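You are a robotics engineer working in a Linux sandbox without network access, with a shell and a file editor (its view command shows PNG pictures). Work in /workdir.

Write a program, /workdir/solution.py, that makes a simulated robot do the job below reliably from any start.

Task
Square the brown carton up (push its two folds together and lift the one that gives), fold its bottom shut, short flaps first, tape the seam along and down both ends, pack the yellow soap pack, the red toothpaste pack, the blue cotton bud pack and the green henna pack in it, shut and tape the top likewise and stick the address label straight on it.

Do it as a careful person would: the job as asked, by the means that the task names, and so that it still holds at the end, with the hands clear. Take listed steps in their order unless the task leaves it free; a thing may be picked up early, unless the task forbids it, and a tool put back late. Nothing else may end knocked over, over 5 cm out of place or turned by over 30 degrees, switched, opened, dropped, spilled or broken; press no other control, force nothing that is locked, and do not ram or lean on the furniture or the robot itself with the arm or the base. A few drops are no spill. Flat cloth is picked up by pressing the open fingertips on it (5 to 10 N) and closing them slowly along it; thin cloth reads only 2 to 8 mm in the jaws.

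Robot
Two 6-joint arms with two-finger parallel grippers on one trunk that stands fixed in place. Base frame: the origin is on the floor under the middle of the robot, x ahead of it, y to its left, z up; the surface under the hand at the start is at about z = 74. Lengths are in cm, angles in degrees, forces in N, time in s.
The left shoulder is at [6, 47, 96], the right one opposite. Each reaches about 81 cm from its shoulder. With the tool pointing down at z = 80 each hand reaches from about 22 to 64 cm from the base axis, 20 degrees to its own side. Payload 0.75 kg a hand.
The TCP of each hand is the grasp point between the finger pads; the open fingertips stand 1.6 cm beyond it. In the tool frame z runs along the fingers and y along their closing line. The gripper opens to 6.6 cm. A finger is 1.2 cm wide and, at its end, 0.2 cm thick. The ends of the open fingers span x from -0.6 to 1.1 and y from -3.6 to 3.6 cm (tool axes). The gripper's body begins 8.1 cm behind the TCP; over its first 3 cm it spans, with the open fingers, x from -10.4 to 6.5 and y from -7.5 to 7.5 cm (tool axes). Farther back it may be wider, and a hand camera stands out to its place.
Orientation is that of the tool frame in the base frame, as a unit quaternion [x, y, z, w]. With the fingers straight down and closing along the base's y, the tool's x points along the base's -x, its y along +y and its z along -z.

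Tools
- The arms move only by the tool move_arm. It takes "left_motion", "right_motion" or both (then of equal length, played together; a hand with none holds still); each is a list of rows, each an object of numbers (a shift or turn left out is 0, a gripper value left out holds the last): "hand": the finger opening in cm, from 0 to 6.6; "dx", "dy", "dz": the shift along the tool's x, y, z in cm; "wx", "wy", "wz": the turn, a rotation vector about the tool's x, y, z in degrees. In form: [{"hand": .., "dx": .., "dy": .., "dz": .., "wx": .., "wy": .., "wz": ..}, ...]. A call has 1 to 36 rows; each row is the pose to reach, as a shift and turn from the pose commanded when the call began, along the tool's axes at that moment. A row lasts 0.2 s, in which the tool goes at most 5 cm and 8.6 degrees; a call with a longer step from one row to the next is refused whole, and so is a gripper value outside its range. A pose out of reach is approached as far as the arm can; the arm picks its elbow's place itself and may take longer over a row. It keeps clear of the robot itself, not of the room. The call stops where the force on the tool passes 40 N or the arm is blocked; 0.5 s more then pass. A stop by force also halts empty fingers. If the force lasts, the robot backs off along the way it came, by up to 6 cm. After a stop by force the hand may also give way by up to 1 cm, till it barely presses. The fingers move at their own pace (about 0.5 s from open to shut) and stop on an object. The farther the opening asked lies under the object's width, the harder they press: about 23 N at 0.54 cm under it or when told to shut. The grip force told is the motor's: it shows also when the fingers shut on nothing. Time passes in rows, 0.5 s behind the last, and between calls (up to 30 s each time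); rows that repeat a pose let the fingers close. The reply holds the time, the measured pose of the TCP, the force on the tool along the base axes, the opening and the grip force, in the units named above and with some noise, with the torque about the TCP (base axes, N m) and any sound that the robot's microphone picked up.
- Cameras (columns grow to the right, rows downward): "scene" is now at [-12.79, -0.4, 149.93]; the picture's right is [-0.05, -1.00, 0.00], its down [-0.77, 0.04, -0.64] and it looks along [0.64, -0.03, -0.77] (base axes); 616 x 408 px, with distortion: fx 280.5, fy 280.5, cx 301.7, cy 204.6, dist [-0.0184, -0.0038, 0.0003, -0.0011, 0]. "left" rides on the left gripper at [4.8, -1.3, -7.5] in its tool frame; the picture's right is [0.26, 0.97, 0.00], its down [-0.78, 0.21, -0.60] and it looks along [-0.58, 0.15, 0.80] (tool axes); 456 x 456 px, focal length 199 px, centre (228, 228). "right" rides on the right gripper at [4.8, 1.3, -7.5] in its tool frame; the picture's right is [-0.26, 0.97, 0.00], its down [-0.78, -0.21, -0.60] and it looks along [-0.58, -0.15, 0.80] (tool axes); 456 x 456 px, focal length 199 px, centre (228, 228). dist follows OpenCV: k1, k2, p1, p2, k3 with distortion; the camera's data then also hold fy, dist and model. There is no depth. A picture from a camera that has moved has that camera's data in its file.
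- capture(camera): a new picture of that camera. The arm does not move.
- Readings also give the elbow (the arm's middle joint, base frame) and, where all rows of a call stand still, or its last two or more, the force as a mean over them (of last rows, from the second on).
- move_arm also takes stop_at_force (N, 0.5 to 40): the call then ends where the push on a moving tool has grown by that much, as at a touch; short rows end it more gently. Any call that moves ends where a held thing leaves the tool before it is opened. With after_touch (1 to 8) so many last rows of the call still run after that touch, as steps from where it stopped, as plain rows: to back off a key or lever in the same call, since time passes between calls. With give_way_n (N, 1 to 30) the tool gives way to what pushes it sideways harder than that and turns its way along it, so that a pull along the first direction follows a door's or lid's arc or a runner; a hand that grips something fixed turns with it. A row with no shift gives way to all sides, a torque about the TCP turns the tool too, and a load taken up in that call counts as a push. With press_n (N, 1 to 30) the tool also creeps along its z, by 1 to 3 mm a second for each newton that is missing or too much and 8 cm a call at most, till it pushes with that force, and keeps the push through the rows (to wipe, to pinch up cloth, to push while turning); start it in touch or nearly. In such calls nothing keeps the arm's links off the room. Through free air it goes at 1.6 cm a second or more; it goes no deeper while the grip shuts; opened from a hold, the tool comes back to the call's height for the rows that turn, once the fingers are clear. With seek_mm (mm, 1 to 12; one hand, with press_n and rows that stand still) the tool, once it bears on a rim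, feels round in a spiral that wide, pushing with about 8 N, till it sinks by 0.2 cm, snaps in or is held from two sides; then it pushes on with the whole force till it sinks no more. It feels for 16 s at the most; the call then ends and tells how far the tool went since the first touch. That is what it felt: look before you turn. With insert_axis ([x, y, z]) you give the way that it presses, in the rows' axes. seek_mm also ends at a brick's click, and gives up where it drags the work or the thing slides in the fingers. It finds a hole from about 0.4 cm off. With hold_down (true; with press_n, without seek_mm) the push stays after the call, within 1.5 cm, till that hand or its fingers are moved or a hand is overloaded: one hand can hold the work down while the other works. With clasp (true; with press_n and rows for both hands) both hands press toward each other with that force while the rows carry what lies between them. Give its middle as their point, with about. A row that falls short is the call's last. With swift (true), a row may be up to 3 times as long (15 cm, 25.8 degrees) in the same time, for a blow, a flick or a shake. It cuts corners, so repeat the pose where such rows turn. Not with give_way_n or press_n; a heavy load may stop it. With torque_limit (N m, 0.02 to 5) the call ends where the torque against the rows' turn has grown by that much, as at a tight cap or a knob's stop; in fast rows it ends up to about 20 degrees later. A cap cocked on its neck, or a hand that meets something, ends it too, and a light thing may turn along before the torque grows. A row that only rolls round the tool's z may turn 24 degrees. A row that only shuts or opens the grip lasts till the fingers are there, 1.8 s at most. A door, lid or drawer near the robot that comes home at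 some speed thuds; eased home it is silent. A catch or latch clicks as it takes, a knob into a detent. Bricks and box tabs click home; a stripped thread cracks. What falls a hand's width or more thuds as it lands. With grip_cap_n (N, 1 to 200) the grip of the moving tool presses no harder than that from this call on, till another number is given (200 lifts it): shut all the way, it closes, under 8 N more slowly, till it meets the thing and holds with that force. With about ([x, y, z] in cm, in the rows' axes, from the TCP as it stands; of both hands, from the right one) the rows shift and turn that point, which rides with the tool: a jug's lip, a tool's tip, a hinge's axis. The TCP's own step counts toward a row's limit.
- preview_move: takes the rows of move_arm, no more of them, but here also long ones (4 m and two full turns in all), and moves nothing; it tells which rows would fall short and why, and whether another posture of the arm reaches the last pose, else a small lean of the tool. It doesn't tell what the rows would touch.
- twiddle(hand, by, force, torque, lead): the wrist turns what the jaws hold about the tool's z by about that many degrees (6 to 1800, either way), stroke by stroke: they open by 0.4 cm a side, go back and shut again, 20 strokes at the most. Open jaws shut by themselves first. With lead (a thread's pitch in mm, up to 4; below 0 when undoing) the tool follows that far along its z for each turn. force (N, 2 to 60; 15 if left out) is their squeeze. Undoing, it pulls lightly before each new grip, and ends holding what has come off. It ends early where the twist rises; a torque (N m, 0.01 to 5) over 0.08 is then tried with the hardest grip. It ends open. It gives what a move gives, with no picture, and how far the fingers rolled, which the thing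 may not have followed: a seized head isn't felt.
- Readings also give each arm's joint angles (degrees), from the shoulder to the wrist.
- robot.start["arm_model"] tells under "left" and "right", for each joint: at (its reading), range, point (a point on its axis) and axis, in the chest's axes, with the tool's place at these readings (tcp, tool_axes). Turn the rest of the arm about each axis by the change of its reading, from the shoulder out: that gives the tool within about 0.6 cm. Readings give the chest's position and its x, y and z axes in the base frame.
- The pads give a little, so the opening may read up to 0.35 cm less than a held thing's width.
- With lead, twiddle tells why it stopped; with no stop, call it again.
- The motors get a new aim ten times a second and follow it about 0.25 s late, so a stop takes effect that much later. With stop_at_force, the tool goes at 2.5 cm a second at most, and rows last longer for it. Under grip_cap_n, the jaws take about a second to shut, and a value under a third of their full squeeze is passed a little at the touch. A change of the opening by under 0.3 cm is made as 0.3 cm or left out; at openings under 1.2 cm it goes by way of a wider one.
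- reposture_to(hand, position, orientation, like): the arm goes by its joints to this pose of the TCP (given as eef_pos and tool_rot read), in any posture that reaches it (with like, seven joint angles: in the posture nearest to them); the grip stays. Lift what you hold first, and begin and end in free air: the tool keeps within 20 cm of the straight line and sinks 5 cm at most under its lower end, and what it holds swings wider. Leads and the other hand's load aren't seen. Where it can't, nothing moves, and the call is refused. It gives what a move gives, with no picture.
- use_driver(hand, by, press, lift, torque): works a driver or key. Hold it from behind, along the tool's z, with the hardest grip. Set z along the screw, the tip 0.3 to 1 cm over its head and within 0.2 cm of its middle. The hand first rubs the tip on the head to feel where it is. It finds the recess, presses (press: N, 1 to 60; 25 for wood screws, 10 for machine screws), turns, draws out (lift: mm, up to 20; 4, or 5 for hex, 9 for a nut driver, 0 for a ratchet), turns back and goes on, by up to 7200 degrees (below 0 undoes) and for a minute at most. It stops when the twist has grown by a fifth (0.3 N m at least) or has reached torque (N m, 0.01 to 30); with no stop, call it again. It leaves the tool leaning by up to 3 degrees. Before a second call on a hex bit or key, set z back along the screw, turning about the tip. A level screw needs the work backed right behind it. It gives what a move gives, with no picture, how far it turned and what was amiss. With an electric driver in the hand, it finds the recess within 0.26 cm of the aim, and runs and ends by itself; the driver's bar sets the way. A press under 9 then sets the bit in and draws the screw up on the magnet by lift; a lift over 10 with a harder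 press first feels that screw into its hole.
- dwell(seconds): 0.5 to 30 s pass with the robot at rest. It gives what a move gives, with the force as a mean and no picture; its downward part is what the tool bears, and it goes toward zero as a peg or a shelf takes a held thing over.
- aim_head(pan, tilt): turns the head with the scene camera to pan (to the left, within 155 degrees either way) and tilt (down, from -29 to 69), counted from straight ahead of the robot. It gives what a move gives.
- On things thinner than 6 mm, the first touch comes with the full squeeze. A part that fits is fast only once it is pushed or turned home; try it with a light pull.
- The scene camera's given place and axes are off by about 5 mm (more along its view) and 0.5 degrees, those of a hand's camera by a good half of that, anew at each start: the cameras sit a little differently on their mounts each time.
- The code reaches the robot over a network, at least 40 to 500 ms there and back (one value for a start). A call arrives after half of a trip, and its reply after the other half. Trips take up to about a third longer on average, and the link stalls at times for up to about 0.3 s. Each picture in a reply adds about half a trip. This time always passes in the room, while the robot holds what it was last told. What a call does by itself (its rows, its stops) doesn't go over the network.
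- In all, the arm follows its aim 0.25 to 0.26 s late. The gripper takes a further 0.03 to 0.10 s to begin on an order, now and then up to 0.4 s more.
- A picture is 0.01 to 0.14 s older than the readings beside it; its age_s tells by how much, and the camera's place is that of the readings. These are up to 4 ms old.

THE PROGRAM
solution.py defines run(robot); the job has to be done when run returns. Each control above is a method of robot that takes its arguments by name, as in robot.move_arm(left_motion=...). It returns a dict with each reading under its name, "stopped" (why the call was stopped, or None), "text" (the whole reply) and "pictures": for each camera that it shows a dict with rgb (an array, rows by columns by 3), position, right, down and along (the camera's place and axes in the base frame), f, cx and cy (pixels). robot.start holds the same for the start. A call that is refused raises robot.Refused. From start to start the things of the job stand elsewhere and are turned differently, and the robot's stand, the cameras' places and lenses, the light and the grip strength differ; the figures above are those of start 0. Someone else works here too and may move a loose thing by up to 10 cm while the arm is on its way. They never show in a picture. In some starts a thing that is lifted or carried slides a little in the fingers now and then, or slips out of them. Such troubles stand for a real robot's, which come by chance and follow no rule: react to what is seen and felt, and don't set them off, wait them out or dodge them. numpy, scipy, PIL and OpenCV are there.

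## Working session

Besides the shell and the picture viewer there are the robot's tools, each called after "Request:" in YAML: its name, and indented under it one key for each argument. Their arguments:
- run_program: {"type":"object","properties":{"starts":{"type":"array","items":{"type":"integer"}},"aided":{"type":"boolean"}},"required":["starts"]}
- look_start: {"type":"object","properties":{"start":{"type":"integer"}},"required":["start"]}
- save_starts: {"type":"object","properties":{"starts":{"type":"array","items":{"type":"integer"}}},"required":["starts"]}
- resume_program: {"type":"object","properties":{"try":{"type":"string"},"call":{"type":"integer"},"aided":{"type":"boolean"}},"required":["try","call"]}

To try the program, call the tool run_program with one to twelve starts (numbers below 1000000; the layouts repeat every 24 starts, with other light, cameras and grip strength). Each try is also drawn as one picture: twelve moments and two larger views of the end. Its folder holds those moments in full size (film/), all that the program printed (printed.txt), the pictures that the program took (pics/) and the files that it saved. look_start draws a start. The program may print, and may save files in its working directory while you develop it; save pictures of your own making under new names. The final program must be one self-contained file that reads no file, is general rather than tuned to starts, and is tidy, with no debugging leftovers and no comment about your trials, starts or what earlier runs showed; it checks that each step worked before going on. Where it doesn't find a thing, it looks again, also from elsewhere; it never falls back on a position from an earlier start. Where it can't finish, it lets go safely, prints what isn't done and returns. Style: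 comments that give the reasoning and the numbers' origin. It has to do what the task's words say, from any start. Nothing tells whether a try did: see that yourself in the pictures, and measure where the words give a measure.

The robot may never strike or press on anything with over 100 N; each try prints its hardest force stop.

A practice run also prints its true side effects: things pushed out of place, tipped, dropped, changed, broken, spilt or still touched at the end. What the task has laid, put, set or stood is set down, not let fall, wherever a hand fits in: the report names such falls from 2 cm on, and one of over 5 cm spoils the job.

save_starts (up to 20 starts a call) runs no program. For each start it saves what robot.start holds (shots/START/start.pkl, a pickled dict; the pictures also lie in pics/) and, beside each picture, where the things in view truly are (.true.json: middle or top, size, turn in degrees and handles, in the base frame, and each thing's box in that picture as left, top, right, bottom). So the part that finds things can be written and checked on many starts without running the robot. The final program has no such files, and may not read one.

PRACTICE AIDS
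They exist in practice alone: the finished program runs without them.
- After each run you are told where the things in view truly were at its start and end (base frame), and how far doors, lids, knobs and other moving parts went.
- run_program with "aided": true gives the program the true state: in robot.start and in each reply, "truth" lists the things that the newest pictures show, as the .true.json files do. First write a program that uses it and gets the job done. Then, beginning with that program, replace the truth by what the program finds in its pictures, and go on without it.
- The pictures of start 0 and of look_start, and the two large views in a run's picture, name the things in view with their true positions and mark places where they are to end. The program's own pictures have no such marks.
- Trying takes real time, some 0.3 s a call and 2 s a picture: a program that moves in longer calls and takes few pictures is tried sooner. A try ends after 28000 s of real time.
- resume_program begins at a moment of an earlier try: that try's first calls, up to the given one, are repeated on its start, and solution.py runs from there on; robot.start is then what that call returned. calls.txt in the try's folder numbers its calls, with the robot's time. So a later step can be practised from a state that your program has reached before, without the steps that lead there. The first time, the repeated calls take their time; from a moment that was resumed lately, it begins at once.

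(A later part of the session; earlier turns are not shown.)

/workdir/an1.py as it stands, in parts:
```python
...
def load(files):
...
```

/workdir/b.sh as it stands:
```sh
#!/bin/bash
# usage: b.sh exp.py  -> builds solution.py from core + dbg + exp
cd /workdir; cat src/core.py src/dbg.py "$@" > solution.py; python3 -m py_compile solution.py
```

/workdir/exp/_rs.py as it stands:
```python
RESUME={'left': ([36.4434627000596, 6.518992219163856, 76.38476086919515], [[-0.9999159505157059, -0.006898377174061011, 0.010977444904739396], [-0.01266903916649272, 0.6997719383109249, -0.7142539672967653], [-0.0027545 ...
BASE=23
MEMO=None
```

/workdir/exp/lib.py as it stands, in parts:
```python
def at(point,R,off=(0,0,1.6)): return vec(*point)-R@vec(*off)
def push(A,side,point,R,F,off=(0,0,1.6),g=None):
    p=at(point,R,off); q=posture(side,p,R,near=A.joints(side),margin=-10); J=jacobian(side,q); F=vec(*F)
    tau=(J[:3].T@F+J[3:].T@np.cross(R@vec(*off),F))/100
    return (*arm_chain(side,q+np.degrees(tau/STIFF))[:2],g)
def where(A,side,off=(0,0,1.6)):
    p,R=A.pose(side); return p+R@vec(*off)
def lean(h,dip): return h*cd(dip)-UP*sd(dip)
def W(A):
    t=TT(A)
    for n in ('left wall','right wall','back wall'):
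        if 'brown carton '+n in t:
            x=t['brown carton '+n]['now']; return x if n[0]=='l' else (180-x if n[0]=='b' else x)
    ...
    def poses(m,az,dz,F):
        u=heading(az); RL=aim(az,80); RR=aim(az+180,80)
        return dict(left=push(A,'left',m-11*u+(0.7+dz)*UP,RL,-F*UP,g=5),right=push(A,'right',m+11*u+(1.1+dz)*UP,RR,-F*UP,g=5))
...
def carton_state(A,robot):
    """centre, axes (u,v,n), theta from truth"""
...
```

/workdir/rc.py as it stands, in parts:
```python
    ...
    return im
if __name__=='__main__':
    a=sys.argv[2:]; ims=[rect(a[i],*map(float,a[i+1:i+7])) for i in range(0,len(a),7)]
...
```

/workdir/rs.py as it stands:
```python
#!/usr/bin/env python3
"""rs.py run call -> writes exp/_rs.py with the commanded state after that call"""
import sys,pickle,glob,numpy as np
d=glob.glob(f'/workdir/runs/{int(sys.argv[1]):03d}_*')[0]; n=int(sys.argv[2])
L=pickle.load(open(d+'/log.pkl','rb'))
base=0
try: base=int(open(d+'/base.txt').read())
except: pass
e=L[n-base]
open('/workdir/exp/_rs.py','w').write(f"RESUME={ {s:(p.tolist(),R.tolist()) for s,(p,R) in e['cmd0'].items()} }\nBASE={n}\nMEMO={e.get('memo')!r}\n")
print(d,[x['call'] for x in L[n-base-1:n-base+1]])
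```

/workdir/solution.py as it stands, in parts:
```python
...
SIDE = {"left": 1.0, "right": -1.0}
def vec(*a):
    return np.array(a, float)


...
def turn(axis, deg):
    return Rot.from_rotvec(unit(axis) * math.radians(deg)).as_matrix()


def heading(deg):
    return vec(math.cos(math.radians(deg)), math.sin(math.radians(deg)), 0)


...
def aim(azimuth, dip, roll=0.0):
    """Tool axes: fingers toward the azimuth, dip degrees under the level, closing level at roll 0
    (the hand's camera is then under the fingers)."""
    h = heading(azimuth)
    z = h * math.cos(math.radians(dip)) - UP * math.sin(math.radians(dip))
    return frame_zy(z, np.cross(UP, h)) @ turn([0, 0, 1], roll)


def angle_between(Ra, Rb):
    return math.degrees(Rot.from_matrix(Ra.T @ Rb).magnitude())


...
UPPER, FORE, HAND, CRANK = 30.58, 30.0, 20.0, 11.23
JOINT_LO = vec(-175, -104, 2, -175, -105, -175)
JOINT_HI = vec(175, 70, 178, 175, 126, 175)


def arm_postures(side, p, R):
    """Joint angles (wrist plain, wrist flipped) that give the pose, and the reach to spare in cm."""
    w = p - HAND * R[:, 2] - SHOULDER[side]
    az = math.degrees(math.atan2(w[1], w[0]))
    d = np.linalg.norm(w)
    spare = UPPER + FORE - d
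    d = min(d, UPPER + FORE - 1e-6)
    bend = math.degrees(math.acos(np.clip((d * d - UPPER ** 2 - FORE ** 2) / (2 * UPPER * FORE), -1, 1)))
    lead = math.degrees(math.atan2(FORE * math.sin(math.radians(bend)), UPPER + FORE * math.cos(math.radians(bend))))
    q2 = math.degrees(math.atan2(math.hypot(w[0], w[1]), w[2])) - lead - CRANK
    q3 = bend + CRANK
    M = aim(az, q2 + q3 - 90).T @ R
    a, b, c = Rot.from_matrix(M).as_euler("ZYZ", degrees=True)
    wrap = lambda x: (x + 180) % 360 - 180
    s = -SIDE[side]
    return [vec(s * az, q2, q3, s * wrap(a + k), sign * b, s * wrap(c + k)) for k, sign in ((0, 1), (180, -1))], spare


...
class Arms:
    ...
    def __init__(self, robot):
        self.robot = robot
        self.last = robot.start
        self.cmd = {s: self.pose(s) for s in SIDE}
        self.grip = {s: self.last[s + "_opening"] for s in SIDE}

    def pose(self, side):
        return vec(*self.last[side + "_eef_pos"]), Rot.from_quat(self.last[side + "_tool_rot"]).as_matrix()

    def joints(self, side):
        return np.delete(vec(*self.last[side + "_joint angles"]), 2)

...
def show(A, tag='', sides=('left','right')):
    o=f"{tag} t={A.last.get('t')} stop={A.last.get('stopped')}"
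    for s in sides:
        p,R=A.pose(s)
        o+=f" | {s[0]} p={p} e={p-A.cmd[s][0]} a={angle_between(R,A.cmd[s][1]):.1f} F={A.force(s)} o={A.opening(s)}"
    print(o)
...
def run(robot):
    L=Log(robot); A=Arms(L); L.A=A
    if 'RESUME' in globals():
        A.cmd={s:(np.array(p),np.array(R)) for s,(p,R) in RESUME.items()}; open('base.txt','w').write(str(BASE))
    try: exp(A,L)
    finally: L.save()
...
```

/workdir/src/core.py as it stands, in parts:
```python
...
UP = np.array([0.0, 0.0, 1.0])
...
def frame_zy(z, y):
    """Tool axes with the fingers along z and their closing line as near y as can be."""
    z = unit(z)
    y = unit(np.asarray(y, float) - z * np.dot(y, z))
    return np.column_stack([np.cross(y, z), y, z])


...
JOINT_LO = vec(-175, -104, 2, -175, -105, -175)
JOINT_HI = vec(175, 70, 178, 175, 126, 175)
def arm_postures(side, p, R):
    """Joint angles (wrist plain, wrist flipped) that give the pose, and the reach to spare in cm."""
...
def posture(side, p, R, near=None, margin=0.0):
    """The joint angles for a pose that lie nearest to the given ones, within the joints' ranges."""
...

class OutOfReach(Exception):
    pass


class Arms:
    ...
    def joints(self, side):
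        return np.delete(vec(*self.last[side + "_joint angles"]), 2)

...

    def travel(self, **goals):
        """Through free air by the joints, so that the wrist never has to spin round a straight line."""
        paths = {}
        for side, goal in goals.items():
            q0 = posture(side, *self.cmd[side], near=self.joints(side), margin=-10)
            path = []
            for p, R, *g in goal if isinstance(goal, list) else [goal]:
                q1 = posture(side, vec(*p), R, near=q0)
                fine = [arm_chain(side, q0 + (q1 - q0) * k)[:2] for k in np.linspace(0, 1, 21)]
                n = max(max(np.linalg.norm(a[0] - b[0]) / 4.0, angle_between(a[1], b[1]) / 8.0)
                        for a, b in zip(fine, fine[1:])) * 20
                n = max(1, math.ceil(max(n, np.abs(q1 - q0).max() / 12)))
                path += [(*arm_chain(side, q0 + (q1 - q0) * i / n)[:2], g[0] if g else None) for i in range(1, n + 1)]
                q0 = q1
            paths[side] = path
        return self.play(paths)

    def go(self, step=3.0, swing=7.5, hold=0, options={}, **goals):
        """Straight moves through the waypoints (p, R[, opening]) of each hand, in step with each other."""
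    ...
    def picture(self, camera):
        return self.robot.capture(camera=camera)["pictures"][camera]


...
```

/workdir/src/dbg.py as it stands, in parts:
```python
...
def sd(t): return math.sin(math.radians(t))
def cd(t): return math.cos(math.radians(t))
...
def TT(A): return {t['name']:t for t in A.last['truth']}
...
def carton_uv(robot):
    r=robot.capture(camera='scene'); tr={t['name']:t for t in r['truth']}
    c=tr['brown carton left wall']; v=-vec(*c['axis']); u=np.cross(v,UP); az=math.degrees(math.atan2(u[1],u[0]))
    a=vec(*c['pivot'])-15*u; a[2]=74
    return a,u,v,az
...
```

```bash
cd /workdir; python3 -c "import mujoco" 2>&1 | tail -1; cat runs/024_start2/printed.txt | tail -22; cat runs/019_start2/calls.txt | head -12; python3 - <<'E'
import pickle
L=pickle.load(open('runs/025_start2/log.pkl','rb'))
for t in L[1]['truth']: print(t)
E
```

```text
60 None [0.8 1.4 0.4] [ 0.3 -0.1  0.5] 56.7
75 None [-0.7 -0.3  0.7] [-0.6  0.2 -0.7] 82.2
90 None [ 0.5 -0.3  1. ] [-0.2 -0.6 -0.1] 92.9
97 None [ 1.  -0.1  1.1] [ 0.6 -1.8 -0.4] 95.9
 lw=38.4 @[35.8, 2.1, 79.2] bw=141.6 @[37.7, -14.8, 83.9]
carton [37.1 -8.9 79.1] u [0.11, -0.99, -0.0] v [0.99, 0.11, -0.0] 38.4 res 0.1 bbf=0 btf=0 bw=142 lbf=0 ltf=0 lw=38 rbf=-0
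Traceback (most recent call last):
  File "solution.py", line 238, in run
    try: exp(A,L)
         ~~~^^^^^
  File "solution.py", line 336, in exp
    A.travel(**{s:(p-6*R[:,2],R,5) for s,(p,R) in g.items()}); show(A)
    ~~~~~~~~^^^^^^^^^^^^^^^^^^^^^^^^^^^^^^^^^^^^^^^^^^^^^^^^^
  File "solution.py", line 140, in travel
    q1 = posture(side, vec(*p), R, near=q0)
  File "solution.py", line 77, in posture
    raise OutOfReach(f"the {side} hand can't reach {np.round(p)}")
<run_path>.OutOfReach: the left hand can't reach [21. -1. 81.]
1 1.2 s aim_head
2 3.7 s move_arm
3 3.9 s capture
4 7.1 s move_arm
5 8.8 s move_arm
6 10.6 s move_arm
7 11.5 s move_arm
8 12.4 s move_arm
9 15.1 s move_arm
10 15.3 s capture
11 18.6 s move_arm
12 20.0 s move_arm
{'name': 'brown carton', 'centre': [36.8, -10.7, 76.0], 'size': [22.0, 9.6, 0.4], 'yaw': -91.0, 'tilt': 9, 'foot_top_z': [74.0, 77.9]}
{'name': 'yellow soap pack', 'centre': [35.4, 22.2, 76.4], 'size': [8.5, 5.2, 3.2], 'yaw': 0.0, 'tilt': 0, 'foot_top_z': [74.8, 78.0]}
{'name': 'brown carton inside', 'top': [32.5, -11.9, 83.5], 'size': [20.8, 13.8], 'yaw': -91.0}
{'name': 'red toothpaste pack', 'centre': [37.6, 30.8, 76.4], 'size': [13.5, 3.8, 3.2], 'yaw': 0.0, 'tilt': 0, 'foot_top_z': [74.8, 78.0]}
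{'name': 'blue cotton bud pack', 'centre': [52.8, 30.8, 76.6], 'size': [8.0, 5.0, 3.6], 'yaw': 0.0, 'tilt': 0, 'foot_top_z': [74.8, 78.4]}
{'name': 'green henna pack', 'centre': [50.3, 21.8, 76.5], 'size': [10.0, 5.0, 3.4], 'yaw': 0.0, 'tilt': 0, 'foot_top_z': [74.8, 78.2]}
{'name': 'address label', 'centre': [47.3, -48.0, 82.3], 'size': [7.6, 11.4, 0.0], 'yaw': -90.0, 'tilt': 0, 'foot_top_z': [82.2, 82.4]}
{'name': 'brown carton left wall', 'centre': [36.9, 4.3, 84.2], 'moves': 'turns', 'axis': [-1.0, 0.01, 0.0], 'pivot': [37.0, 8.2, 90.6], 'now': 131.9, 'shut_open': [90.0, 0.0]}
{'name': 'brown carton back wall', 'centre': [36.8, -2.7, 89.0], 'moves': 'turns', 'axis': [-1.0, 0.01, 0.0], 'pivot': [36.7, -13.5, 87.0], 'now': 48.1, 'shut_open': [90.0, 0.0]}
{'name': 'brown carton left bottom flap', 'centre': [28.7, 4.4, 84.2], 'handles': [[25.7, 5.7, 86.2]], 'moves': 'turns', 'axis': [0.01, 0.54, 0.84], 'pivot': [32.5, 4.3, 84.2], 'now': -0.0, 'shut_open': [90.0, 0.0]}
{'name': 'brown carton left top flap', 'centre': [45.2, 4.2, 84.2], 'handles': [[48.1, 4.2, 84.2]], 'moves': 'turns', 'axis': [-0.01, -0.54, -0.84], 'pivot': [41.3, 4.3, 84.2], 'now': -0.0, 'shut_open': [90.0, 0.0]}
{'name': 'brown carton back top flap', 'centre': [45.5, -2.8, 89.0], 'handles': [[48.5, -2.8, 89.0]], 'moves': 'turns', 'axis': [0.01, 0.99, 0.16], 'pivot': [41.7, -2.8, 89.0], 'now': 0.0, 'shut_open': [90.0, 0.0]}
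{'name': 'brown carton back bottom flap', 'centre': [28.2, -2.6, 89.0], 'handles': [[25.2, -6.1, 88.4]], 'moves': 'turns', 'axis': [-0.01, -0.99, -0.16], 'pivot': [32.0, -2.6, 89.0], 'now': 0.0, 'shut_open': [90.0, 0.0]}
{'name': 'brown carton right bottom flap', 'centre': [28.4, -17.6, 80.8], 'handles': [[25.4, -18.9, 78.7]], 'moves': 'turns', 'axis': [-0.01, -0.54, -0.84], 'pivot': [32.3, -17.7, 80.8], 'now': 0.0, 'shut_open': [90.0, 0.0]}
{'name': 'brown carton front bottom flap', 'centre': [28.1, -10.6, 76.0], 'handles': [[25.2, -7.1, 76.5]], 'moves': 'turns', 'axis': [0.01, 0.99, 0.16], 'pivot': [31.9, -10.7, 76.0], 'now': 0.1, 'shut_open': [90.0, 0.0]}
{'name': 'beige parts board', 'centre': [43.8, 25.8, 74.4], 'size': [20.0, 30.0, 0.8], 'yaw': -90.0, 'tilt': 0, 'foot_top_z': [74.0, 74.8]}
```

```bash
cd /workdir; cat >> exp/lib.py <<'E'
def st(A):
    t=TT(A); c=t.get('brown carton',{}); return f"th={W(A)} c={c.get('centre')} yaw={c.get('yaw')} tilt={c.get('tilt')}"
def vgroove(C,u,th,dip,g):
    R=frame_zy(lean(-u,dip),-u+UP); m=max(th,dip); s=g*cd(dip)/sd(m)
    L=C-s*(cd(m)*u+sd(m)*UP)
    return L+g/2*(-sd(dip)*u+cd(dip)*UP),R
E
cat > exp/e12.py <<'E'
def exp(A,robot):
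    a,u,v,az=carton_uv(robot); c=a+37*u
    RLf=lambda d:frame_zy(lean(u,d),-u-UP); RRf=lambda d:frame_zy(lean(-u,d),-u+UP)
    RL=RLf(61); RR=RRf(76)
    A.travel(left=(at(a-1.3*u+5*UP,RL),RL,0),right=(at(c+1.4*u+5*UP,RR),RR,0))
    A.go(left=(at(a-1.3*u-0.4*UP,RL),RL),right=(at(c+1.4*u-0.4*UP,RR),RR))
    tl=where(A,'left'); tr=where(A,'right')
    tr=tr-2.5*u
    A.go(step=0.6,left=[push(A,'left',tl,RL,F*u-8*UP) for F in (0,12)],right=[push(A,'right',tr,RR,-F*u+up*UP) for F,up in ((3,0),(15,8))])
    tl=where(A,'left'); tr=where(A,'right')
    for th,F,dr,sh in ((6,15,76,0),(10,14,74,0),(16,9,72,0),(25,6,70,0),(40,4,70,0),(60,3,70,4),(72,3,70,7)):
        RR=RRf(dr)
        c=tr+15*((cd(th)-1)*u+(sd(th)-sd(2))*UP)+sh*u-min(max(th-25,0)/35,1)*1.5*UP
        s=A.go(step=1,swing=5,left=push(A,'left',tl+sh*u+(0.6*UP if sh else 0),RL,max(F-3,0)*u-(6 if sh==0 else 0)*UP+(5*u if sh else 0)),right=push(A,'right',c,RR,-F*u+(10 if th<45 else 5)*UP))
        print(th,s,where(A,'left')-tl-sh*u,where(A,'right')-c,st(A))
    A.picture('scene')
    A.go(step=1,right=(A.cmd['right'][0]+9*u,RR)); print(st(A))
    a=where(A,'left')+0.4*u; a[2]=74.35
    corner=lambda th,sh:a+(22+sh)*u+15*(cd(th)*u+sd(th)*UP)+0.35*UP+0.35*math.tan(math.radians(min(th,100)/2))*u
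    p,R=vgroove(corner(27,0),u,27,55,4)
    A.go(right=(at(p-4*R[:,2],R),R,4))
    for th,sh,dl,dr,P in ((27,0,61,55,0),(45,1,61,55,0),(60,2,58,55,2),(75,3,50,55,4),(90,4,45,55,6),(96,4,45,55,7),(105,4,0,55,7),(120,4,0,60,5),(140,5,0,70,3),(160,7,0,80,3),(175,8,0,88,4),(179,8,0,89,10),(160,7,0,80,0),(140,6,0,70,0),(115,5,0,60,0),(90,4,0,55,0)):
        p,R=vgroove(corner(th,sh),u,th,dr,4)
        F=2*(-sd(th)*u+cd(th)*UP)-P*(cd(th)*u+sd(th)*UP if th<125 else UP)
        g=dict(right=push(A,'right',p,R,F+(4*UP if th<70 else 0)))
        if dl: g['left']=push(A,'left',a+(sh-0.4)*u+0.8*UP,RLf(dl),4*u)
        elif th==105: A.go(step=1.5,left=[(A.cmd['left'][0]-6*u+3*UP,None),(A.cmd['left'][0]-12*u+16*UP,None)]); print('left off',st(A))
        s=A.go(step=1,swing=5,**g)
        print(th,s,where(A,'right')-p,st(A))
        if th in (96,140): A.picture('scene')
    A.go(step=1,right=(A.cmd['right'][0]+8*u+6*UP,None)); print(st(A))
    carton_state(A,robot)
    A.last=robot.dwell(seconds=10); print(st(A))
E
python3 rs.py 19 9; ./b.sh exp/_rs.py exp/lib.py exp/e12.py
```

```text
/workdir/runs/019_start2 ['move_arm', 'capture']
```

Request:
resume_program:
  try: "runs/019_start2"
  call: 9
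  aided: true

```text
start 2: the program ran to its end; ended at 80 s after 37 calls; force stops 1, the hardest at 42 N; side effects: none; picture: runs/026_start2/film.png
truly, at the start (base frame, cm): brown carton middle [42.7, 1.5, 74.2], turned -90.0 degrees; yellow soap pack middle [35.3, 21.8, 76.4], turned 0.0 degrees; brown carton inside top [38.5, 1.5, 81.8], turned -90.0 degrees; red toothpaste pack middle [37.6, 30.8, 76.4], turned 0.0 degrees; blue cotton bud pack middle [52.8, 30.8, 76.6], turned 0.0 degrees; green henna pack middle [50.3, 21.8, 76.5], turned 0.0 degrees; address label middle [47.3, -48.0, 82.3], turned -90.0 degrees; beige parts board middle [43.8, 25.8, 74.4], turned -90.0 degrees; brown carton back bottom flap middle [34.1, -13.5, 75.1], turned to 0.0 degrees (shut 90.0, open 0.0); brown carton back wall middle [42.7, -13.5, 75.1], turned to 178.0 degrees (shut 90.0, open 0.0); brown carton front bottom flap middle [34.1, 1.5, 74.2], turned to 0.0 degrees (shut 90.0, open 0.0); brown carton left bottom flap middle [34.5, 5.0, 74.8], turned to 0.0 degrees (shut 90.0, open 0.0); brown carton left wall middle [42.7, 5.0, 74.8], turned to 2.0 degrees (shut 90.0, open 0.0); brown carton back top flap middle [51.4, -13.5, 75.1], turned to 0.0 degrees (shut 90.0, open 0.0); brown carton front top flap middle [51.4, 1.5, 74.2], turned to 0.0 degrees (shut 90.0, open 0.0); brown carton left top flap middle [51.0, 5.0, 74.8], turned to 0.0 degrees (shut 90.0, open 0.0)
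truly, at the end (base frame, cm): brown carton middle [37.1, -4.8, 74.7], turned -81.0 degrees; yellow soap pack middle [35.4, 22.1, 76.4], turned 0.0 degrees; brown carton inside top [32.8, -5.2, 82.3], turned -81.0 degrees; red toothpaste pack middle [37.6, 30.8, 76.4], turned 0.0 degrees; blue cotton bud pack middle [52.8, 30.8, 76.6], turned 0.0 degrees; green henna pack middle [50.3, 21.8, 76.5], turned 0.0 degrees; address label middle [47.3, -48.0, 82.3], turned -90.0 degrees; brown carton back wall middle [39.2, -18.6, 80.5], turned to 161.0 degrees (shut 90.0, open 0.0); brown carton back bottom flap middle [30.7, -19.9, 80.4], turned to 0.0 degrees (shut 90.0, open 0.0); brown carton right wall middle [39.9, -22.6, 77.9], turned to 19.0 degrees (shut 90.0, open 0.0); brown carton right bottom flap middle [31.8, -23.9, 77.8], turned to -0.0 degrees (shut 90.0, open 0.0); brown carton back top flap middle [47.8, -17.3, 80.7], turned to -1.2 degrees (shut 90.0, open 0.0); brown carton left wall middle [36.5, -0.8, 77.3], turned to 19.0 degrees (shut 90.0, open 0.0); red tape gun middle [43.8, -34.2, 77.7], turned 0.0 degrees; beige parts board middle [43.8, 25.8, 74.4], turned -90.0 degrees; brown carton left top flap middle [44.6, 0.5, 77.4], turned to -0.0 degrees (shut 90.0, open 0.0)
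truly, parts that move: brown carton back bottom flap turns from 90 (shut) to 0 (open) degrees: 0 at the start, 0 to 0 on the way, 0 at the end; brown carton back wall turns from 90 (shut) to 0 (open) degrees: 178 at the start, 101.2 to 178 on the way, 161 at the end; brown carton front bottom flap turns from 90 (shut) to 0 (open) degrees: 0 at the start, 0 to 0.4 on the way, 0.4 at the end; brown carton left bottom flap turns from 90 (shut) to 0 (open) degrees: 0 at the start, -0.1 to 0 on the way, -0.1 at the end; brown carton left wall turns from 90 (shut) to 0 (open) degrees: 2 at the start, 2 to 78.8 on the way, 19 at the end; brown carton back top flap turns from 90 (shut) to 0 (open) degrees: 0 at the start, -5.5 to 0 on the way, -1.2 at the end; brown carton front top flap turns from 90 (shut) to 0 (open) degrees: 0 at the start, 0 to 0.3 on the way, 0.3 at the end; brown carton left top flap turns from 90 (shut) to 0 (open) degrees: 0 at the start, 0 to 0 on the way, -0 at the end
6 None [-0.  0.  0.] [-0.1  0.  -0.2] th=6.2 c=[37.2, 3.4, 74.2] yaw=-88.0 tilt=0
10 None [0.1 0.2 0. ] [0.3 0.3 0.1] th=11.3 c=[37.3, 3.7, 74.2] yaw=-88.0 tilt=0
16 None [0.2 0.3 0. ] [0.5 0.5 0.5] th=19.3 c=[37.5, 3.7, 74.2] yaw=-87.0 tilt=0
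25 None [0.2 0.3 0. ] [0.1 0.4 0.3] th=27.4 c=[37.4, 3.6, 74.2] yaw=-88.0 tilt=0
40 None [ 0.2  0.3 -0. ] [0.4 0.  0.5] th=40.6 c=[37.5, 3.6, 74.2] yaw=-88.0 tilt=0
60 None [0.8 1.5 0.4] [ 0.3 -0.1  0.5] th=56.1 c=[38.0, 0.7, 74.4] yaw=-89.0 tilt=1
72 None [-0.3 -0.1  0.8] [-0.3  0.3 -0. ] th=78.8 c=[37.2, -3.9, 74.6] yaw=-88.0 tilt=2
th=25.4 c=[37.1, -4.3, 74.2] yaw=-87.0 tilt=0
27 None [ 0.6 -0.4  1.3] th=22.7 c=[37.3, -4.0, 74.2] yaw=-86.0 tilt=0
45 None [-0.3  0.5 -0.1] th=25.9 c=[37.3, -4.9, 74.2] yaw=-86.0 tilt=0
60 None [-0.6  0.7 -0.2] th=27.7 c=[37.3, -5.9, 74.2] yaw=-85.0 tilt=0
75 None [-1.1  0.4 -0.9] th=29.8 c=[37.5, -7.2, 74.2] yaw=-85.0 tilt=0
90 None [-1.   0.  -0.6] th=29.9 c=[37.6, -8.1, 74.4] yaw=-84.0 tilt=1
96 None [-0.9 -0.3 -0.6] th=29.9 c=[37.6, -8.1, 74.4] yaw=-84.0 tilt=1
left off th=29.9 c=[37.3, -7.2, 74.2] yaw=-83.0 tilt=0
105 None [-0.7 -0.5 -0.7] th=29.9 c=[37.3, -7.2, 74.2] yaw=-83.0 tilt=0
120 None [-0.4 -0.6 -0.6] th=29.9 c=[37.3, -7.2, 74.2] yaw=-83.0 tilt=0
140 None [-0.7 -0.1 -0.3] th=29.9 c=[37.3, -7.2, 74.2] yaw=-83.0 tilt=0
160 None [-0.3 -0.1 -0.2] th=9.1 c=[37.2, -5.3, 75.5] yaw=-81.0 tilt=7
175 None [0.  0.5 1.8] th=2.0 c=[37.3, -4.2, 75.7] yaw=-81.0 tilt=8
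179 stopped in row 4 (right hand): the force on the tool passed its limit at 42 N (the readings are from after the stop); the commanded pose is now the measured one [-0.1  2.9  2.9] th=2.0 c=[37.3, -4.2, 75.8] yaw=-81.0 tilt=8
160 None [-0.4  0.1 -0.9] th=4.4 c=[37.1, -4.6, 75.8] yaw=-81.0 tilt=8
140 None [-0.5  0.3 -0.8] th=18.9 c=[37.1, -4.8, 74.7] yaw=-81.0 tilt=2
115 None [-0.2  0.6 -0.6] th=19.0 c=[37.1, -4.8, 74.7] yaw=-81.0 tilt=2
90 None [-0.2  0.7 -0.3] th=19.0 c=[37.1, -4.8, 74.7] yaw=-81.0 tilt=2
th=19.0 c=[37.1, -4.8, 74.7] yaw=-81.0 tilt=2
carton [ 38.2 -11.7  77.6] u [0.16, -0.99, 0.04] v [0.99, 0.16, 0.01] 19.0 res 0.2 bbf=0 btf=-1 bw=161 lbf=-0 ltf=-0 lw=19 rbf=-0
th=19.0 c=[37.1, -4.8, 74.7] yaw=-81.0 tilt=2
```

```bash
cd /workdir; sed -n 18,26p runs/026_start2/calls.txt; cat > exp/e12b.py <<'E'
def exp(A,robot):
    cc,M,th0=carton_state(A,robot); u=M[:,0]; u[2]=0
    RLf=lambda d:frame_zy(lean(u,d),-u-UP)
    at_=cc-11*u-7.5*(cd(th0)*u+sd(th0)*UP)
    a=where(A,'left')+0.4*u; a[2]=74.35; print('a est',a,'true',at_); da=a-at_; a=at_
    corner=lambda th,sh:a+(22+sh)*u+15*(cd(th)*u+sd(th)*UP)+0.35*UP+0.35*math.tan(math.radians(min(th,100)/2))*u
    R=frame_zy(lean(-u,55),-u+UP); C=corner(th0,0)
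    A.go(right=[(at(C-3*R[:,2],R),R,6),(at(C+2.5*R[:,2],R),R,6)]); print(st(A))
    for th,sh,dl,dr,P in ((33,0,61,55,0),(45,1,61,55,0),(60,2,58,55,2),(75,3,50,55,4),(90,4,45,55,6),(96,4,45,55,7),(105,4,0,55,7),(120,4,0,60,5),(140,5,0,70,3),(160,7,0,80,3),(172,8,0,88,4),(177,8,0,89,6),(160,7,0,80,0),(140,6,0,70,0),(115,5,0,60,0),(90,4,0,55,0)):
        p,R=vgroove(corner(th,sh),u,th,dr,4)
        F=2*(-sd(th)*u+cd(th)*UP)-P*(cd(th)*u+sd(th)*UP if th<125 else UP)
        g=dict(right=push(A,'right',p,R,F+(4*UP if th<70 else 0),g=4))
        if dl: g['left']=push(A,'left',a+da+(sh-0.4)*u+0.8*UP,RLf(dl),4*u)
        elif th==105: A.go(step=1.5,left=[(A.cmd['left'][0]-6*u+3*UP,None),(A.cmd['left'][0]-12*u+16*UP,None)]); print('left off',st(A))
        s=A.go(step=1,swing=5,**g)
        print(th,s,where(A,'right')-p,st(A))
        if th in (96,140): A.picture('scene')
        if th==60 and W(A)<45: return
    A.go(step=1,right=(A.cmd['right'][0]+8*u+6*UP,None)); print(st(A))
    carton_state(A,robot)
    A.last=robot.dwell(seconds=10); print(st(A))
E
python3 rs.py 26 22; ./b.sh exp/_rs.py exp/lib.py exp/e12b.py
```

```text
18 29.8 s move_arm
19 31.8 s move_arm
20 33.3 s move_arm
21 33.5 s capture
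22 36.3 s move_arm
23 37.6 s move_arm
24 39.1 s move_arm
25 40.8 s move_arm
26 42.4 s move_arm
/workdir/runs/026_start2 ['move_arm', 'move_arm']
```

Request:
resume_program:
  try: "runs/026_start2"
  call: 22
  aided: true

```text
start 2: the program ran to its end; ended at 83 s after 25 calls; force stops 4, the hardest at 44 N; side effects: none; picture: runs/027_start2/film.png
truly, at the start (base frame, cm): brown carton middle [42.7, 1.5, 74.2], turned -90.0 degrees; yellow soap pack middle [35.3, 21.8, 76.4], turned 0.0 degrees; brown carton inside top [38.5, 1.5, 81.8], turned -90.0 degrees; red toothpaste pack middle [37.6, 30.8, 76.4], turned 0.0 degrees; blue cotton bud pack middle [52.8, 30.8, 76.6], turned 0.0 degrees; green henna pack middle [50.3, 21.8, 76.5], turned 0.0 degrees; address label middle [47.3, -48.0, 82.3], turned -90.0 degrees; beige parts board middle [43.8, 25.8, 74.4], turned -90.0 degrees; brown carton back bottom flap middle [34.1, -13.5, 75.1], turned to 0.0 degrees (shut 90.0, open 0.0); brown carton back wall middle [42.7, -13.5, 75.1], turned to 178.0 degrees (shut 90.0, open 0.0); brown carton front bottom flap middle [34.1, 1.5, 74.2], turned to 0.0 degrees (shut 90.0, open 0.0); brown carton left bottom flap middle [34.5, 5.0, 74.8], turned to 0.0 degrees (shut 90.0, open 0.0); brown carton left wall middle [42.7, 5.0, 74.8], turned to 2.0 degrees (shut 90.0, open 0.0); brown carton back top flap middle [51.4, -13.5, 75.1], turned to 0.0 degrees (shut 90.0, open 0.0); brown carton front top flap middle [51.4, 1.5, 74.2], turned to 0.0 degrees (shut 90.0, open 0.0); brown carton left top flap middle [51.0, 5.0, 74.8], turned to 0.0 degrees (shut 90.0, open 0.0)
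truly, at the end (base frame, cm): brown carton middle [37.3, -9.7, 74.2], turned -89.0 degrees; yellow soap pack middle [35.4, 22.1, 76.4], turned 0.0 degrees; brown carton inside top [33.1, -9.8, 81.8], turned -89.0 degrees; red toothpaste pack middle [37.6, 30.8, 76.4], turned 0.0 degrees; blue cotton bud pack middle [52.8, 30.8, 76.6], turned 0.0 degrees; green henna pack middle [50.3, 21.8, 76.5], turned 0.0 degrees; address label middle [47.3, -48.0, 82.3], turned -90.0 degrees; brown carton right wall middle [37.6, -20.6, 81.9], turned to 92.3 degrees (shut 90.0, open 0.0); brown carton left wall middle [37.0, 1.8, 81.9], turned to 92.3 degrees (shut 90.0, open 0.0); brown carton right top flap middle [45.9, -20.3, 81.8], turned to 1.2 degrees (shut 90.0, open 0.0); brown carton right bottom flap middle [29.4, -20.8, 81.9], turned to 0.2 degrees (shut 90.0, open 0.0); brown carton left bottom flap middle [28.8, 1.6, 81.9], turned to -0.1 degrees (shut 90.0, open 0.0); brown carton back wall middle [37.3, -9.1, 89.5], turned to 87.7 degrees (shut 90.0, open 0.0); brown carton left top flap middle [45.3, 2.0, 81.9], turned to 0.0 degrees (shut 90.0, open 0.0); brown carton back top flap middle [46.0, -8.8, 89.6], turned to -0.5 degrees (shut 90.0, open 0.0); brown carton back bottom flap middle [28.7, -9.3, 89.5], turned to 0.0 degrees (shut 90.0, open 0.0)
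truly, parts that move: brown carton back bottom flap turns from 90 (shut) to 0 (open) degrees: 0 at the start, 0 to 0 on the way, 0 at the end; brown carton back wall turns from 90 (shut) to 0 (open) degrees: 178 at the start, 45 to 178 on the way, 87.7 at the end; brown carton front bottom flap turns from 90 (shut) to 0 (open) degrees: 0 at the start, 0 to 1.3 on the way, 1.2 at the end; brown carton left bottom flap turns from 90 (shut) to 0 (open) degrees: 0 at the start, -0.1 to 0 on the way, -0.1 at the end; brown carton left wall turns from 90 (shut) to 0 (open) degrees: 2 at the start, 2 to 135 on the way, 92.3 at the end; brown carton back top flap turns from 90 (shut) to 0 (open) degrees: 0 at the start, -0.5 to 0 on the way, -0.5 at the end; brown carton front top flap turns from 90 (shut) to 0 (open) degrees: 0 at the start, 0 to 0 on the way, 0 at the end; brown carton left top flap turns from 90 (shut) to 0 (open) degrees: 0 at the start, 0 to 0 on the way, 0 at the end
carton [ 37.4 -11.   77.6] u [0.05, -1.0, -0.0] v [1.0, 0.05, 0.0] 25.4 res 0.2 bbf=0 btf=0 bw=155 fbf=0 lbf=0 ltf=0 lw=25 rbf=0
a est [36.7  6.3 74.3] true [36.5  6.7 74.4]
th=25.4 c=[37.1, -4.3, 74.2] yaw=-87.0 tilt=0
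33 None [-0.2 -0.1 -0.2] th=32.9 c=[37.1, -4.2, 74.2] yaw=-86.0 tilt=0
45 None [-0.3  0.2 -0.1] th=45.7 c=[37.1, -5.1, 74.2] yaw=-86.0 tilt=0
60 None [-0.2 -0.1 -0.2] th=59.9 c=[37.4, -6.3, 74.2] yaw=-87.0 tilt=0
75 None [-0.2 -0.4 -0.5] th=73.9 c=[37.6, -7.6, 74.2] yaw=-88.0 tilt=0
90 None [-0.7 -0.1 -0.3] th=93.8 c=[37.3, -9.2, 74.2] yaw=-88.0 tilt=0
96 None [-0.2 -0.9 -0.3] th=95.5 c=[37.7, -9.1, 74.2] yaw=-88.0 tilt=0
left off th=97.1 c=[37.5, -8.9, 74.2] yaw=-89.0 tilt=0
105 None [-0.4 -0.4 -0.3] th=105.1 c=[37.5, -8.9, 74.2] yaw=-89.0 tilt=0
120 None [-0.3 -0.5 -0.3] th=119.9 c=[37.5, -8.9, 74.2] yaw=-89.0 tilt=0
140 None [-0.1  0.1  0.6] th=135.0 c=[37.5, -8.5, 74.2] yaw=-89.0 tilt=0
160 stopped in row 5 (right hand): the force on the tool passed its limit at 40 N (the readings are from after the stop); the commanded pose is now the measured one [0.9 1.2 4.9] th=135.0 c=[38.4, -6.8, 74.2] yaw=-89.0 tilt=0
172 stopped in row 6 (right hand): the force on the tool passed its limit at 40 N (the readings are from after the stop); the commanded pose is now the measured one [1.5 1.2 7.8] th=135.0 c=[38.8, -6.1, 74.2] yaw=-89.0 tilt=0
177 stopped in row 6 (right hand): the force on the tool passed its limit at 40 N (the readings are from after the stop); the commanded pose is now the measured one [1.6 1.6 9.2] th=135.0 c=[39.0, -5.9, 74.2] yaw=-89.0 tilt=0
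160 stopped in row 6 (right hand): the force on the tool passed its limit at 44 N (the readings are from after the stop); the commanded pose is now the measured one [1.5 2.1 5. ] th=135.0 c=[39.0, -5.9, 74.2] yaw=-89.0 tilt=0
140 None [-0.1  1.1  0.6] th=135.0 c=[37.6, -8.4, 74.2] yaw=-89.0 tilt=0
115 None [-0.2  0.4 -0.5] th=118.3 c=[37.4, -9.7, 74.2] yaw=-88.0 tilt=0
90 None [-0.3  0.6 -0.3] th=98.9 c=[37.3, -9.7, 74.2] yaw=-89.0 tilt=0
th=92.3 c=[37.3, -9.7, 74.2] yaw=-89.0 tilt=0
carton [37.3 -9.4 81.9] u [0.03, -1.0, -0.0] v [1.0, 0.03, 0.0] 92.3 res 0.2 bbf=0 btf=-0 bw=88 lbf=-0 ltf=0 lw=92 rbf=0
th=92.3 c=[37.3, -9.7, 74.2] yaw=-89.0 tilt=0
```

```bash
cd /workdir
cat > dry.py <<'E'
#!/usr/bin/env python3
"""dry.py run call : runs solution.py on a kinematic stand-in that begins at that call of that run"""
import sys,pickle,glob,runpy,os,numpy as np,math
from scipy.spatial.transform import Rotation as Rot
def hand_points(g):
    P=[]
    for z,x0,x1,w in ((1.6,-.6,1.1,.2),(-1.8,-1.8,2,1.4),(-5.3,-3,3,2.7),(-8,-3,3,2)):
        P+=[(x,s*(g/2+y),z) for x in (x0,x1) for s in (-1,1) for y in (0,w)]
    P+=[(x,y,z) for x in (-2,2) for y in (-7.5,-4,0,4,7.5) for z in (-8.1,-10.7)]
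    P+=[(x,y,z) for x in (5,7) for y in (-2.3,2.3) for z in (-7.5,-9.5)]
    P+=[(x,y,z) for x,z in ((-5,-11.5),(-8,-10.3),(-10.4,-9.5),(-11.5,-11),(-11.5,-13.5)) for y in (-2.5,2.5)]
    P+=[(x,y,z) for x in (-3,3) for y in (-3,3) for z in (-13,-16,-19,-22)]
    return np.array(P)
class Fake:
    class Refused(Exception): pass
    def __init__(s,G,L,i):
        s.G=G; s.start=dict(L[i]); s.state=dict(L[i]); s.truth=[e for e in L[:i+3] if e['call']=='capture'][-1].get('truth',[]) if any(e['call']=='capture' for e in L[:i+3]) else []
        s.pic=next((e['pic'] for e in L if 'pic' in e),None); s.t=0; s.n=0
        s.cmd=dict(L[i+1]['cmd0']); s.q={k:np.delete(np.array(s.start[k+'_joint angles']),2) for k in s.cmd}; s.g={k:s.start[k+'_opening'] for k in s.cmd}
        s.boxes=[('table',(0,0,64),(200,200,10)),('platform',(0,0,73),(17,60,10))]
    def reply(s):
        r=dict(s.state); r['stopped']=None; r['truth']=s.truth; r['t']=s.t
        for k,(p,R) in s.cmd.items():
            r[k+'_eef_pos']=list(p); r[k+'_tool_rot']=list(Rot.from_matrix(R).as_quat()); r[k+'_joint angles']=list(np.insert(s.q[k],2,0)); r[k+'_opening']=s.g[k]
        return r
    def capture(s,camera): return dict(truth=s.truth,pictures={camera:s.pic})
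    def dwell(s,seconds): return s.reply()
    def aim_head(s,**k): return s.reply()
    def move_arm(s,**kw):
        s.n+=1; G=s.G; out=[]; clouds={}
        n=max(len(v) for k,v in kw.items() if k.endswith('_motion')); s.t+=0.2*n+1
        for k in s.cmd:
            rows=kw.get(k+'_motion'); p0,R0=s.cmd[k]
            if not rows: clouds[k]=[p0+hand_points(s.g[k])@R0.T]*n; continue
            spare=99; marg=999; pitch=999; jump=0; low={}; clouds[k]=[]; pp,RR=p0,R0
            for r in rows:
                p=p0+R0@np.array([r.get(a,0) for a in('dx','dy','dz')]); R=R0@Rot.from_rotvec([r.get(a,0) for a in('wx','wy','wz')],degrees=True).as_matrix()
                if np.linalg.norm(p-pp)>5 or G['angle_between'](R,RR)>8.6: out.append('STEP TOO LONG')
                pp,RR=p,R; s.g[k]=r.get('hand',s.g[k])
                both,sp=G['arm_postures'](k,p,R); q=min(both,key=lambda q:np.abs(q-s.q[k]).sum())
                spare=min(spare,sp); m=np.minimum(q-G['JOINT_LO'],G['JOINT_HI']-q)
                if m.min()<marg: marg=m.min(); mj=m.argmin()+1
                pitch=min(pitch,abs(q[4])); jump=max(jump,np.abs(q-s.q[k]).max()); s.q[k]=q
                P=p+hand_points(s.g[k])@R.T; clouds[k].append(P)
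                for nm,c,h in s.boxes:
                    d=np.abs(P[8:]-c)-h; d=np.where((d<0).all(1),d.max(1),np.linalg.norm(np.maximum(d,0),axis=1)).min(); low[nm]=min(low.get(nm,99),d)
            s.cmd[k]=(p,R)
            bad=spare<1 or marg<5 or jump>20
            out.append(f"{k[0]}{'!!' if bad else ''} sp{spare:.0f} m{marg:.0f}(j{mj}) pit{pitch:.0f} jmp{jump:.0f} "+' '.join(f'{a}={b:.1f}' for a,b in low.items() if b<2))
        hh=min(np.linalg.norm(a[:,None]-b[None],axis=2).min() for a,b in zip(*clouds.values()))
        line=f"   [{s.n}] n={n} "+' | '.join(out)+(f' HANDS {hh:.1f}' if hh<4 else '')
        if VERBOSE or '!!' in line or 'HANDS' in line or 'STEP' in line or any(nm+'=' in line for nm,_,_ in s.boxes): print(line)
        return s.reply()
VERBOSE='-v' in sys.argv
if __name__=='__main__':
    d=glob.glob(f'/workdir/runs/{int(sys.argv[1]):03d}_*')[0]; n=int(sys.argv[2]); L=pickle.load(open(d+'/log.pkl','rb'))
    base=int(open(d+'/base.txt').read()) if os.path.exists(d+'/base.txt') else 0
    G=runpy.run_path('/workdir/solution.py'); F=Fake(G,L,n-base-1)
    if d.endswith('start2'): F.boxes+=[('packs',(43.8,26,76.2),(14,7,2.2)),('roll',(47.4,-33.2,77.5),(5,5,3)),('handle',(36,-36,77),(7,1.2,2.4))]
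    os.chdir('/tmp'); G['run'](F); print('time',F.t)
E
cat >> exp/lib.py <<'E'
from scipy.spatial.transform import Slerp
def blend(R0,R1,k): return R0@Rot.from_rotvec(k*Rot.from_matrix(R0.T@R1).as_rotvec()).as_matrix()
TIP=(0.25,0,1.6)
def upright(s,down):
    u=heading(s); v=-UP if down else UP
    return np.c_[u,v,np.cross(u,v)]
def stand_up(A,robot,c0,M0,c1,s):
    M1=upright(s,True); az0=math.degrees(math.atan2(M0[1,0],M0[0,0]))
    def hands(c,M,k,F,gap=0):
        u,v,n=M.T; az=math.degrees(math.atan2(u[1],u[0]))
        RL=np.c_[v,n,u]@turn([0,1,0],25*k); RR=aim(az+180-45*k,35,180)
        return dict(left=push(A,'left',c-(11.35+gap)*u+2*n,RL,F*u,TIP,6.6),right=push(A,'right',c+(11.35+gap)*u+2*n,RR,-F*u,TIP,0))
    g=hands(c0,M0,0,0,2.5)
    A.travel(**{k:[(p+8*UP,R,o)] for k,(p,R,o) in g.items()})
    A.go(**g); show(A)
    A.go(step=1,**hands(c0,M0,0,7)); show(A,st(A))
    way=[]
    for k in np.linspace(0,1,10):
        M=turn(UP,(s-az0)*k)@M0@turn([1,0,0],-90*k)
        c=c0+(c1-c0)*k; c[2]=74+7.85*cd(90*k)+12.3*sd(90*k)+2
        way.append(hands(c,M,k,7))
    for part in (way[:1],way[1:5],way[5:]):
        A.go(step=1.5,swing=5,**{k:[w[k] for w in part] for k in SIDE}); show(A,st(A))
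    A.go(step=0.7,**hands(c1,M1,1,7)); show(A,st(A))
    A.go(step=1,**hands(c1,M1,1,0,3)); show(A,st(A))
    A.go(**{k:(A.cmd[k][0]+10*UP-SIDE[k]*3*M1[:,0],None) for k in SIDE})
E
cat > exp/e13.py <<'E'
def exp(A,robot):
    c,M,th=carton_state(A,robot)
    stand_up(A,robot,c,M,vec(37,-6,86.3),-25)
    carton_state(A,robot); A.last=robot.dwell(seconds=0.5)
E
tail -3 runs/027_start2/calls.txt; python3 rs.py 27 45; ./b.sh exp/_rs.py exp/lib.py exp/e13.py; python3 dry.py 27 45 -v | grep -v '^th\|^ t='
```

```text
45 72.0 s move_arm
46 72.2 s capture
47 83.0 s dwell
/workdir/runs/027_start2 ['move_arm', 'capture']
carton [37.3 -9.4 81.9] u [0.03, -1.0, -0.0] v [1.0, 0.03, 0.0] 92.3 res 0.2 bbf=0 btf=-0 bw=88 lbf=-0 ltf=0 lw=92 rbf=0
   [1] n=24 l sp24 m37(j2) pit43 jmp5  | r sp23 m54(j3) pit61 jmp5 
   [2] n=3 l sp22 m23(j2) pit74 jmp5  | r sp27 m48(j2) pit56 jmp6 
   [3] n=5 l sp20 m22(j2) pit75 jmp1  | r sp27 m47(j2) pit54 jmp1 
   [4] n=2 l sp21 m23(j2) pit74 jmp2  | r sp27 m49(j2) pit55 jmp2 
   [5] n=12 l!! sp22 m-3(j4) pit57 jmp354  | r sp17 m45(j2) pit56 jmp2 
   [6] n=15 l sp22 m16(j4) pit50 jmp6  | r sp8 m25(j2) pit67 jmp2 
   [7] n=3 l sp22 m37(j6) pit52 jmp1  | r sp8 m23(j2) pit72 jmp1 
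   [8] n=8 l sp22 m36(j6) pit52 jmp1 platform=1.0 | r sp6 m19(j2) pit73 jmp1 
   [9] n=4 l sp24 m40(j6) pit55 jmp5  | r sp2 m20(j2) pit79 jmp6 
carton [37.3 -9.4 81.9] u [0.03, -1.0, -0.0] v [1.0, 0.03, 0.0] 92.3 res 0.2 bbf=0 btf=-0 bw=88 lbf=-0 ltf=0 lw=92 rbf=0
time 24.200000000000006
```

```bash
cd /workdir; python3 - <<'E'
import re
s=open('src/core.py').read()
s=s.replace('''    def travel(self, **goals):
        """Through free air by the joints, so that the wrist never has to spin round a straight line."""
        paths = {}
        for side, goal in goals.items():
            q0 = posture(side, *self.cmd[side], near=self.joints(side), margin=-10)
            path = []
            for p, R, *g in goal if isinstance(goal, list) else [goal]:
                q1 = posture(side, vec(*p), R, near=q0)
''','''    def travel(self, then={}, **goals):
        """Through free air by the joints, so that the wrist never has to spin round a straight line.
        then: the poses that are to follow; the wrist arrives in the posture that can go through them."""
        paths = {}
        for side, goal in goals.items():
            q0 = posture(side, *self.cmd[side], near=self.joints(side), margin=-10)
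            path = []
            goal = goal if isinstance(goal, list) else [goal]
            for k, (p, R, *g) in enumerate(goal):
                q1 = posture_for(side, [(vec(*p), R)] + (then.get(side, []) if k == len(goal) - 1 else []), q0)
''')
s=s.replace('''class OutOfReach''','''def leeway(side, poses):
    """For the wrist plain and flipped: the joint angles at the first pose, and how many degrees the
    joints keep from their stops on the way through all."""
    q = np.array([arm_postures(side, w[0], w[1])[0] for w in poses])
    q = np.unwrap(q, period=360, axis=0)
    return [(q[0, k], np.minimum(q[:, k] - JOINT_LO, JOINT_HI - q[:, k]).min()) for k in (0, 1)]


def posture_for(side, poses, near):
    """The nearest posture at the first pose, unless the other leaves clearly more room for the rest."""
    posture(side, *poses[0][:2])
    return min(leeway(side, poses), key=lambda w: np.abs(w[0] - near).sum() + 100 * max(0, 12 - w[1]))[0]


class OutOfReach''',1)
open('src/core.py','w').write(s)
s=open('exp/lib.py').read()
old=s[s.index("    g=hands(c0,M0,0,0,2.5)"):s.index("    for part in (way[:1]")]
new='''    way=[]
    for k in np.linspace(0,1,10):
        M=turn(UP,(s-az0)*k)@M0@turn([1,0,0],-90*k)
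        c=c0+(c1-c0)*k; c[2]=74+7.85*cd(90*k)+12.3*sd(90*k)+2
        way.append(hands(c,M,k,7))
    g=hands(c0,M0,0,0,2.5)
    A.travel(then={k:[w[k] for w in way] for k in SIDE},**{k:[(p+8*UP,R,o)] for k,(p,R,o) in g.items()})
    A.go(**g); show(A); print(A.joints('left'),A.joints('right'))
    A.go(step=1,**hands(c0,M0,0,7)); show(A,st(A))
'''
s=s.replace(old,new); open('exp/lib.py','w').write(s)
E
./b.sh exp/_rs.py exp/lib.py exp/e13.py; python3 dry.py 27 45 -v | grep -v '^th\|^ t='
```

```text
carton [37.3 -9.4 81.9] u [0.03, -1.0, -0.0] v [1.0, 0.03, 0.0] 92.3 res 0.2 bbf=0 btf=-0 bw=88 lbf=-0 ltf=0 lw=92 rbf=0
   [1] n=25 l sp24 m32(j5) pit1 jmp5  | r sp23 m54(j3) pit61 jmp5 
   [2] n=3 l sp22 m23(j2) pit74 jmp5  | r sp27 m48(j2) pit56 jmp6 
[ 34.8  47.3 112.  -55.5 -77.9 -73.1] [ 10.5  22.2 125.9  76.5  56.3  38.9]
   [3] n=5 l sp20 m22(j2) pit75 jmp1  | r sp27 m47(j2) pit54 jmp1 
   [4] n=2 l sp21 m23(j2) pit74 jmp2  | r sp27 m49(j2) pit55 jmp2 
   [5] n=12 l sp22 m27(j2) pit57 jmp6  | r sp17 m45(j2) pit56 jmp2 
   [6] n=15 l sp22 m44(j2) pit50 jmp6  | r sp8 m25(j2) pit67 jmp2 
   [7] n=3 l sp22 m41(j2) pit52 jmp1  | r sp8 m23(j2) pit72 jmp1 
   [8] n=8 l sp22 m41(j2) pit52 jmp1 platform=1.0 | r sp6 m19(j2) pit73 jmp1 
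   [9] n=4 l sp24 m47(j2) pit55 jmp5  | r sp2 m20(j2) pit79 jmp6 
carton [37.3 -9.4 81.9] u [0.03, -1.0, -0.0] v [1.0, 0.03, 0.0] 92.3 res 0.2 bbf=0 btf=-0 bw=88 lbf=-0 ltf=0 lw=92 rbf=0
time 24.400000000000002
```

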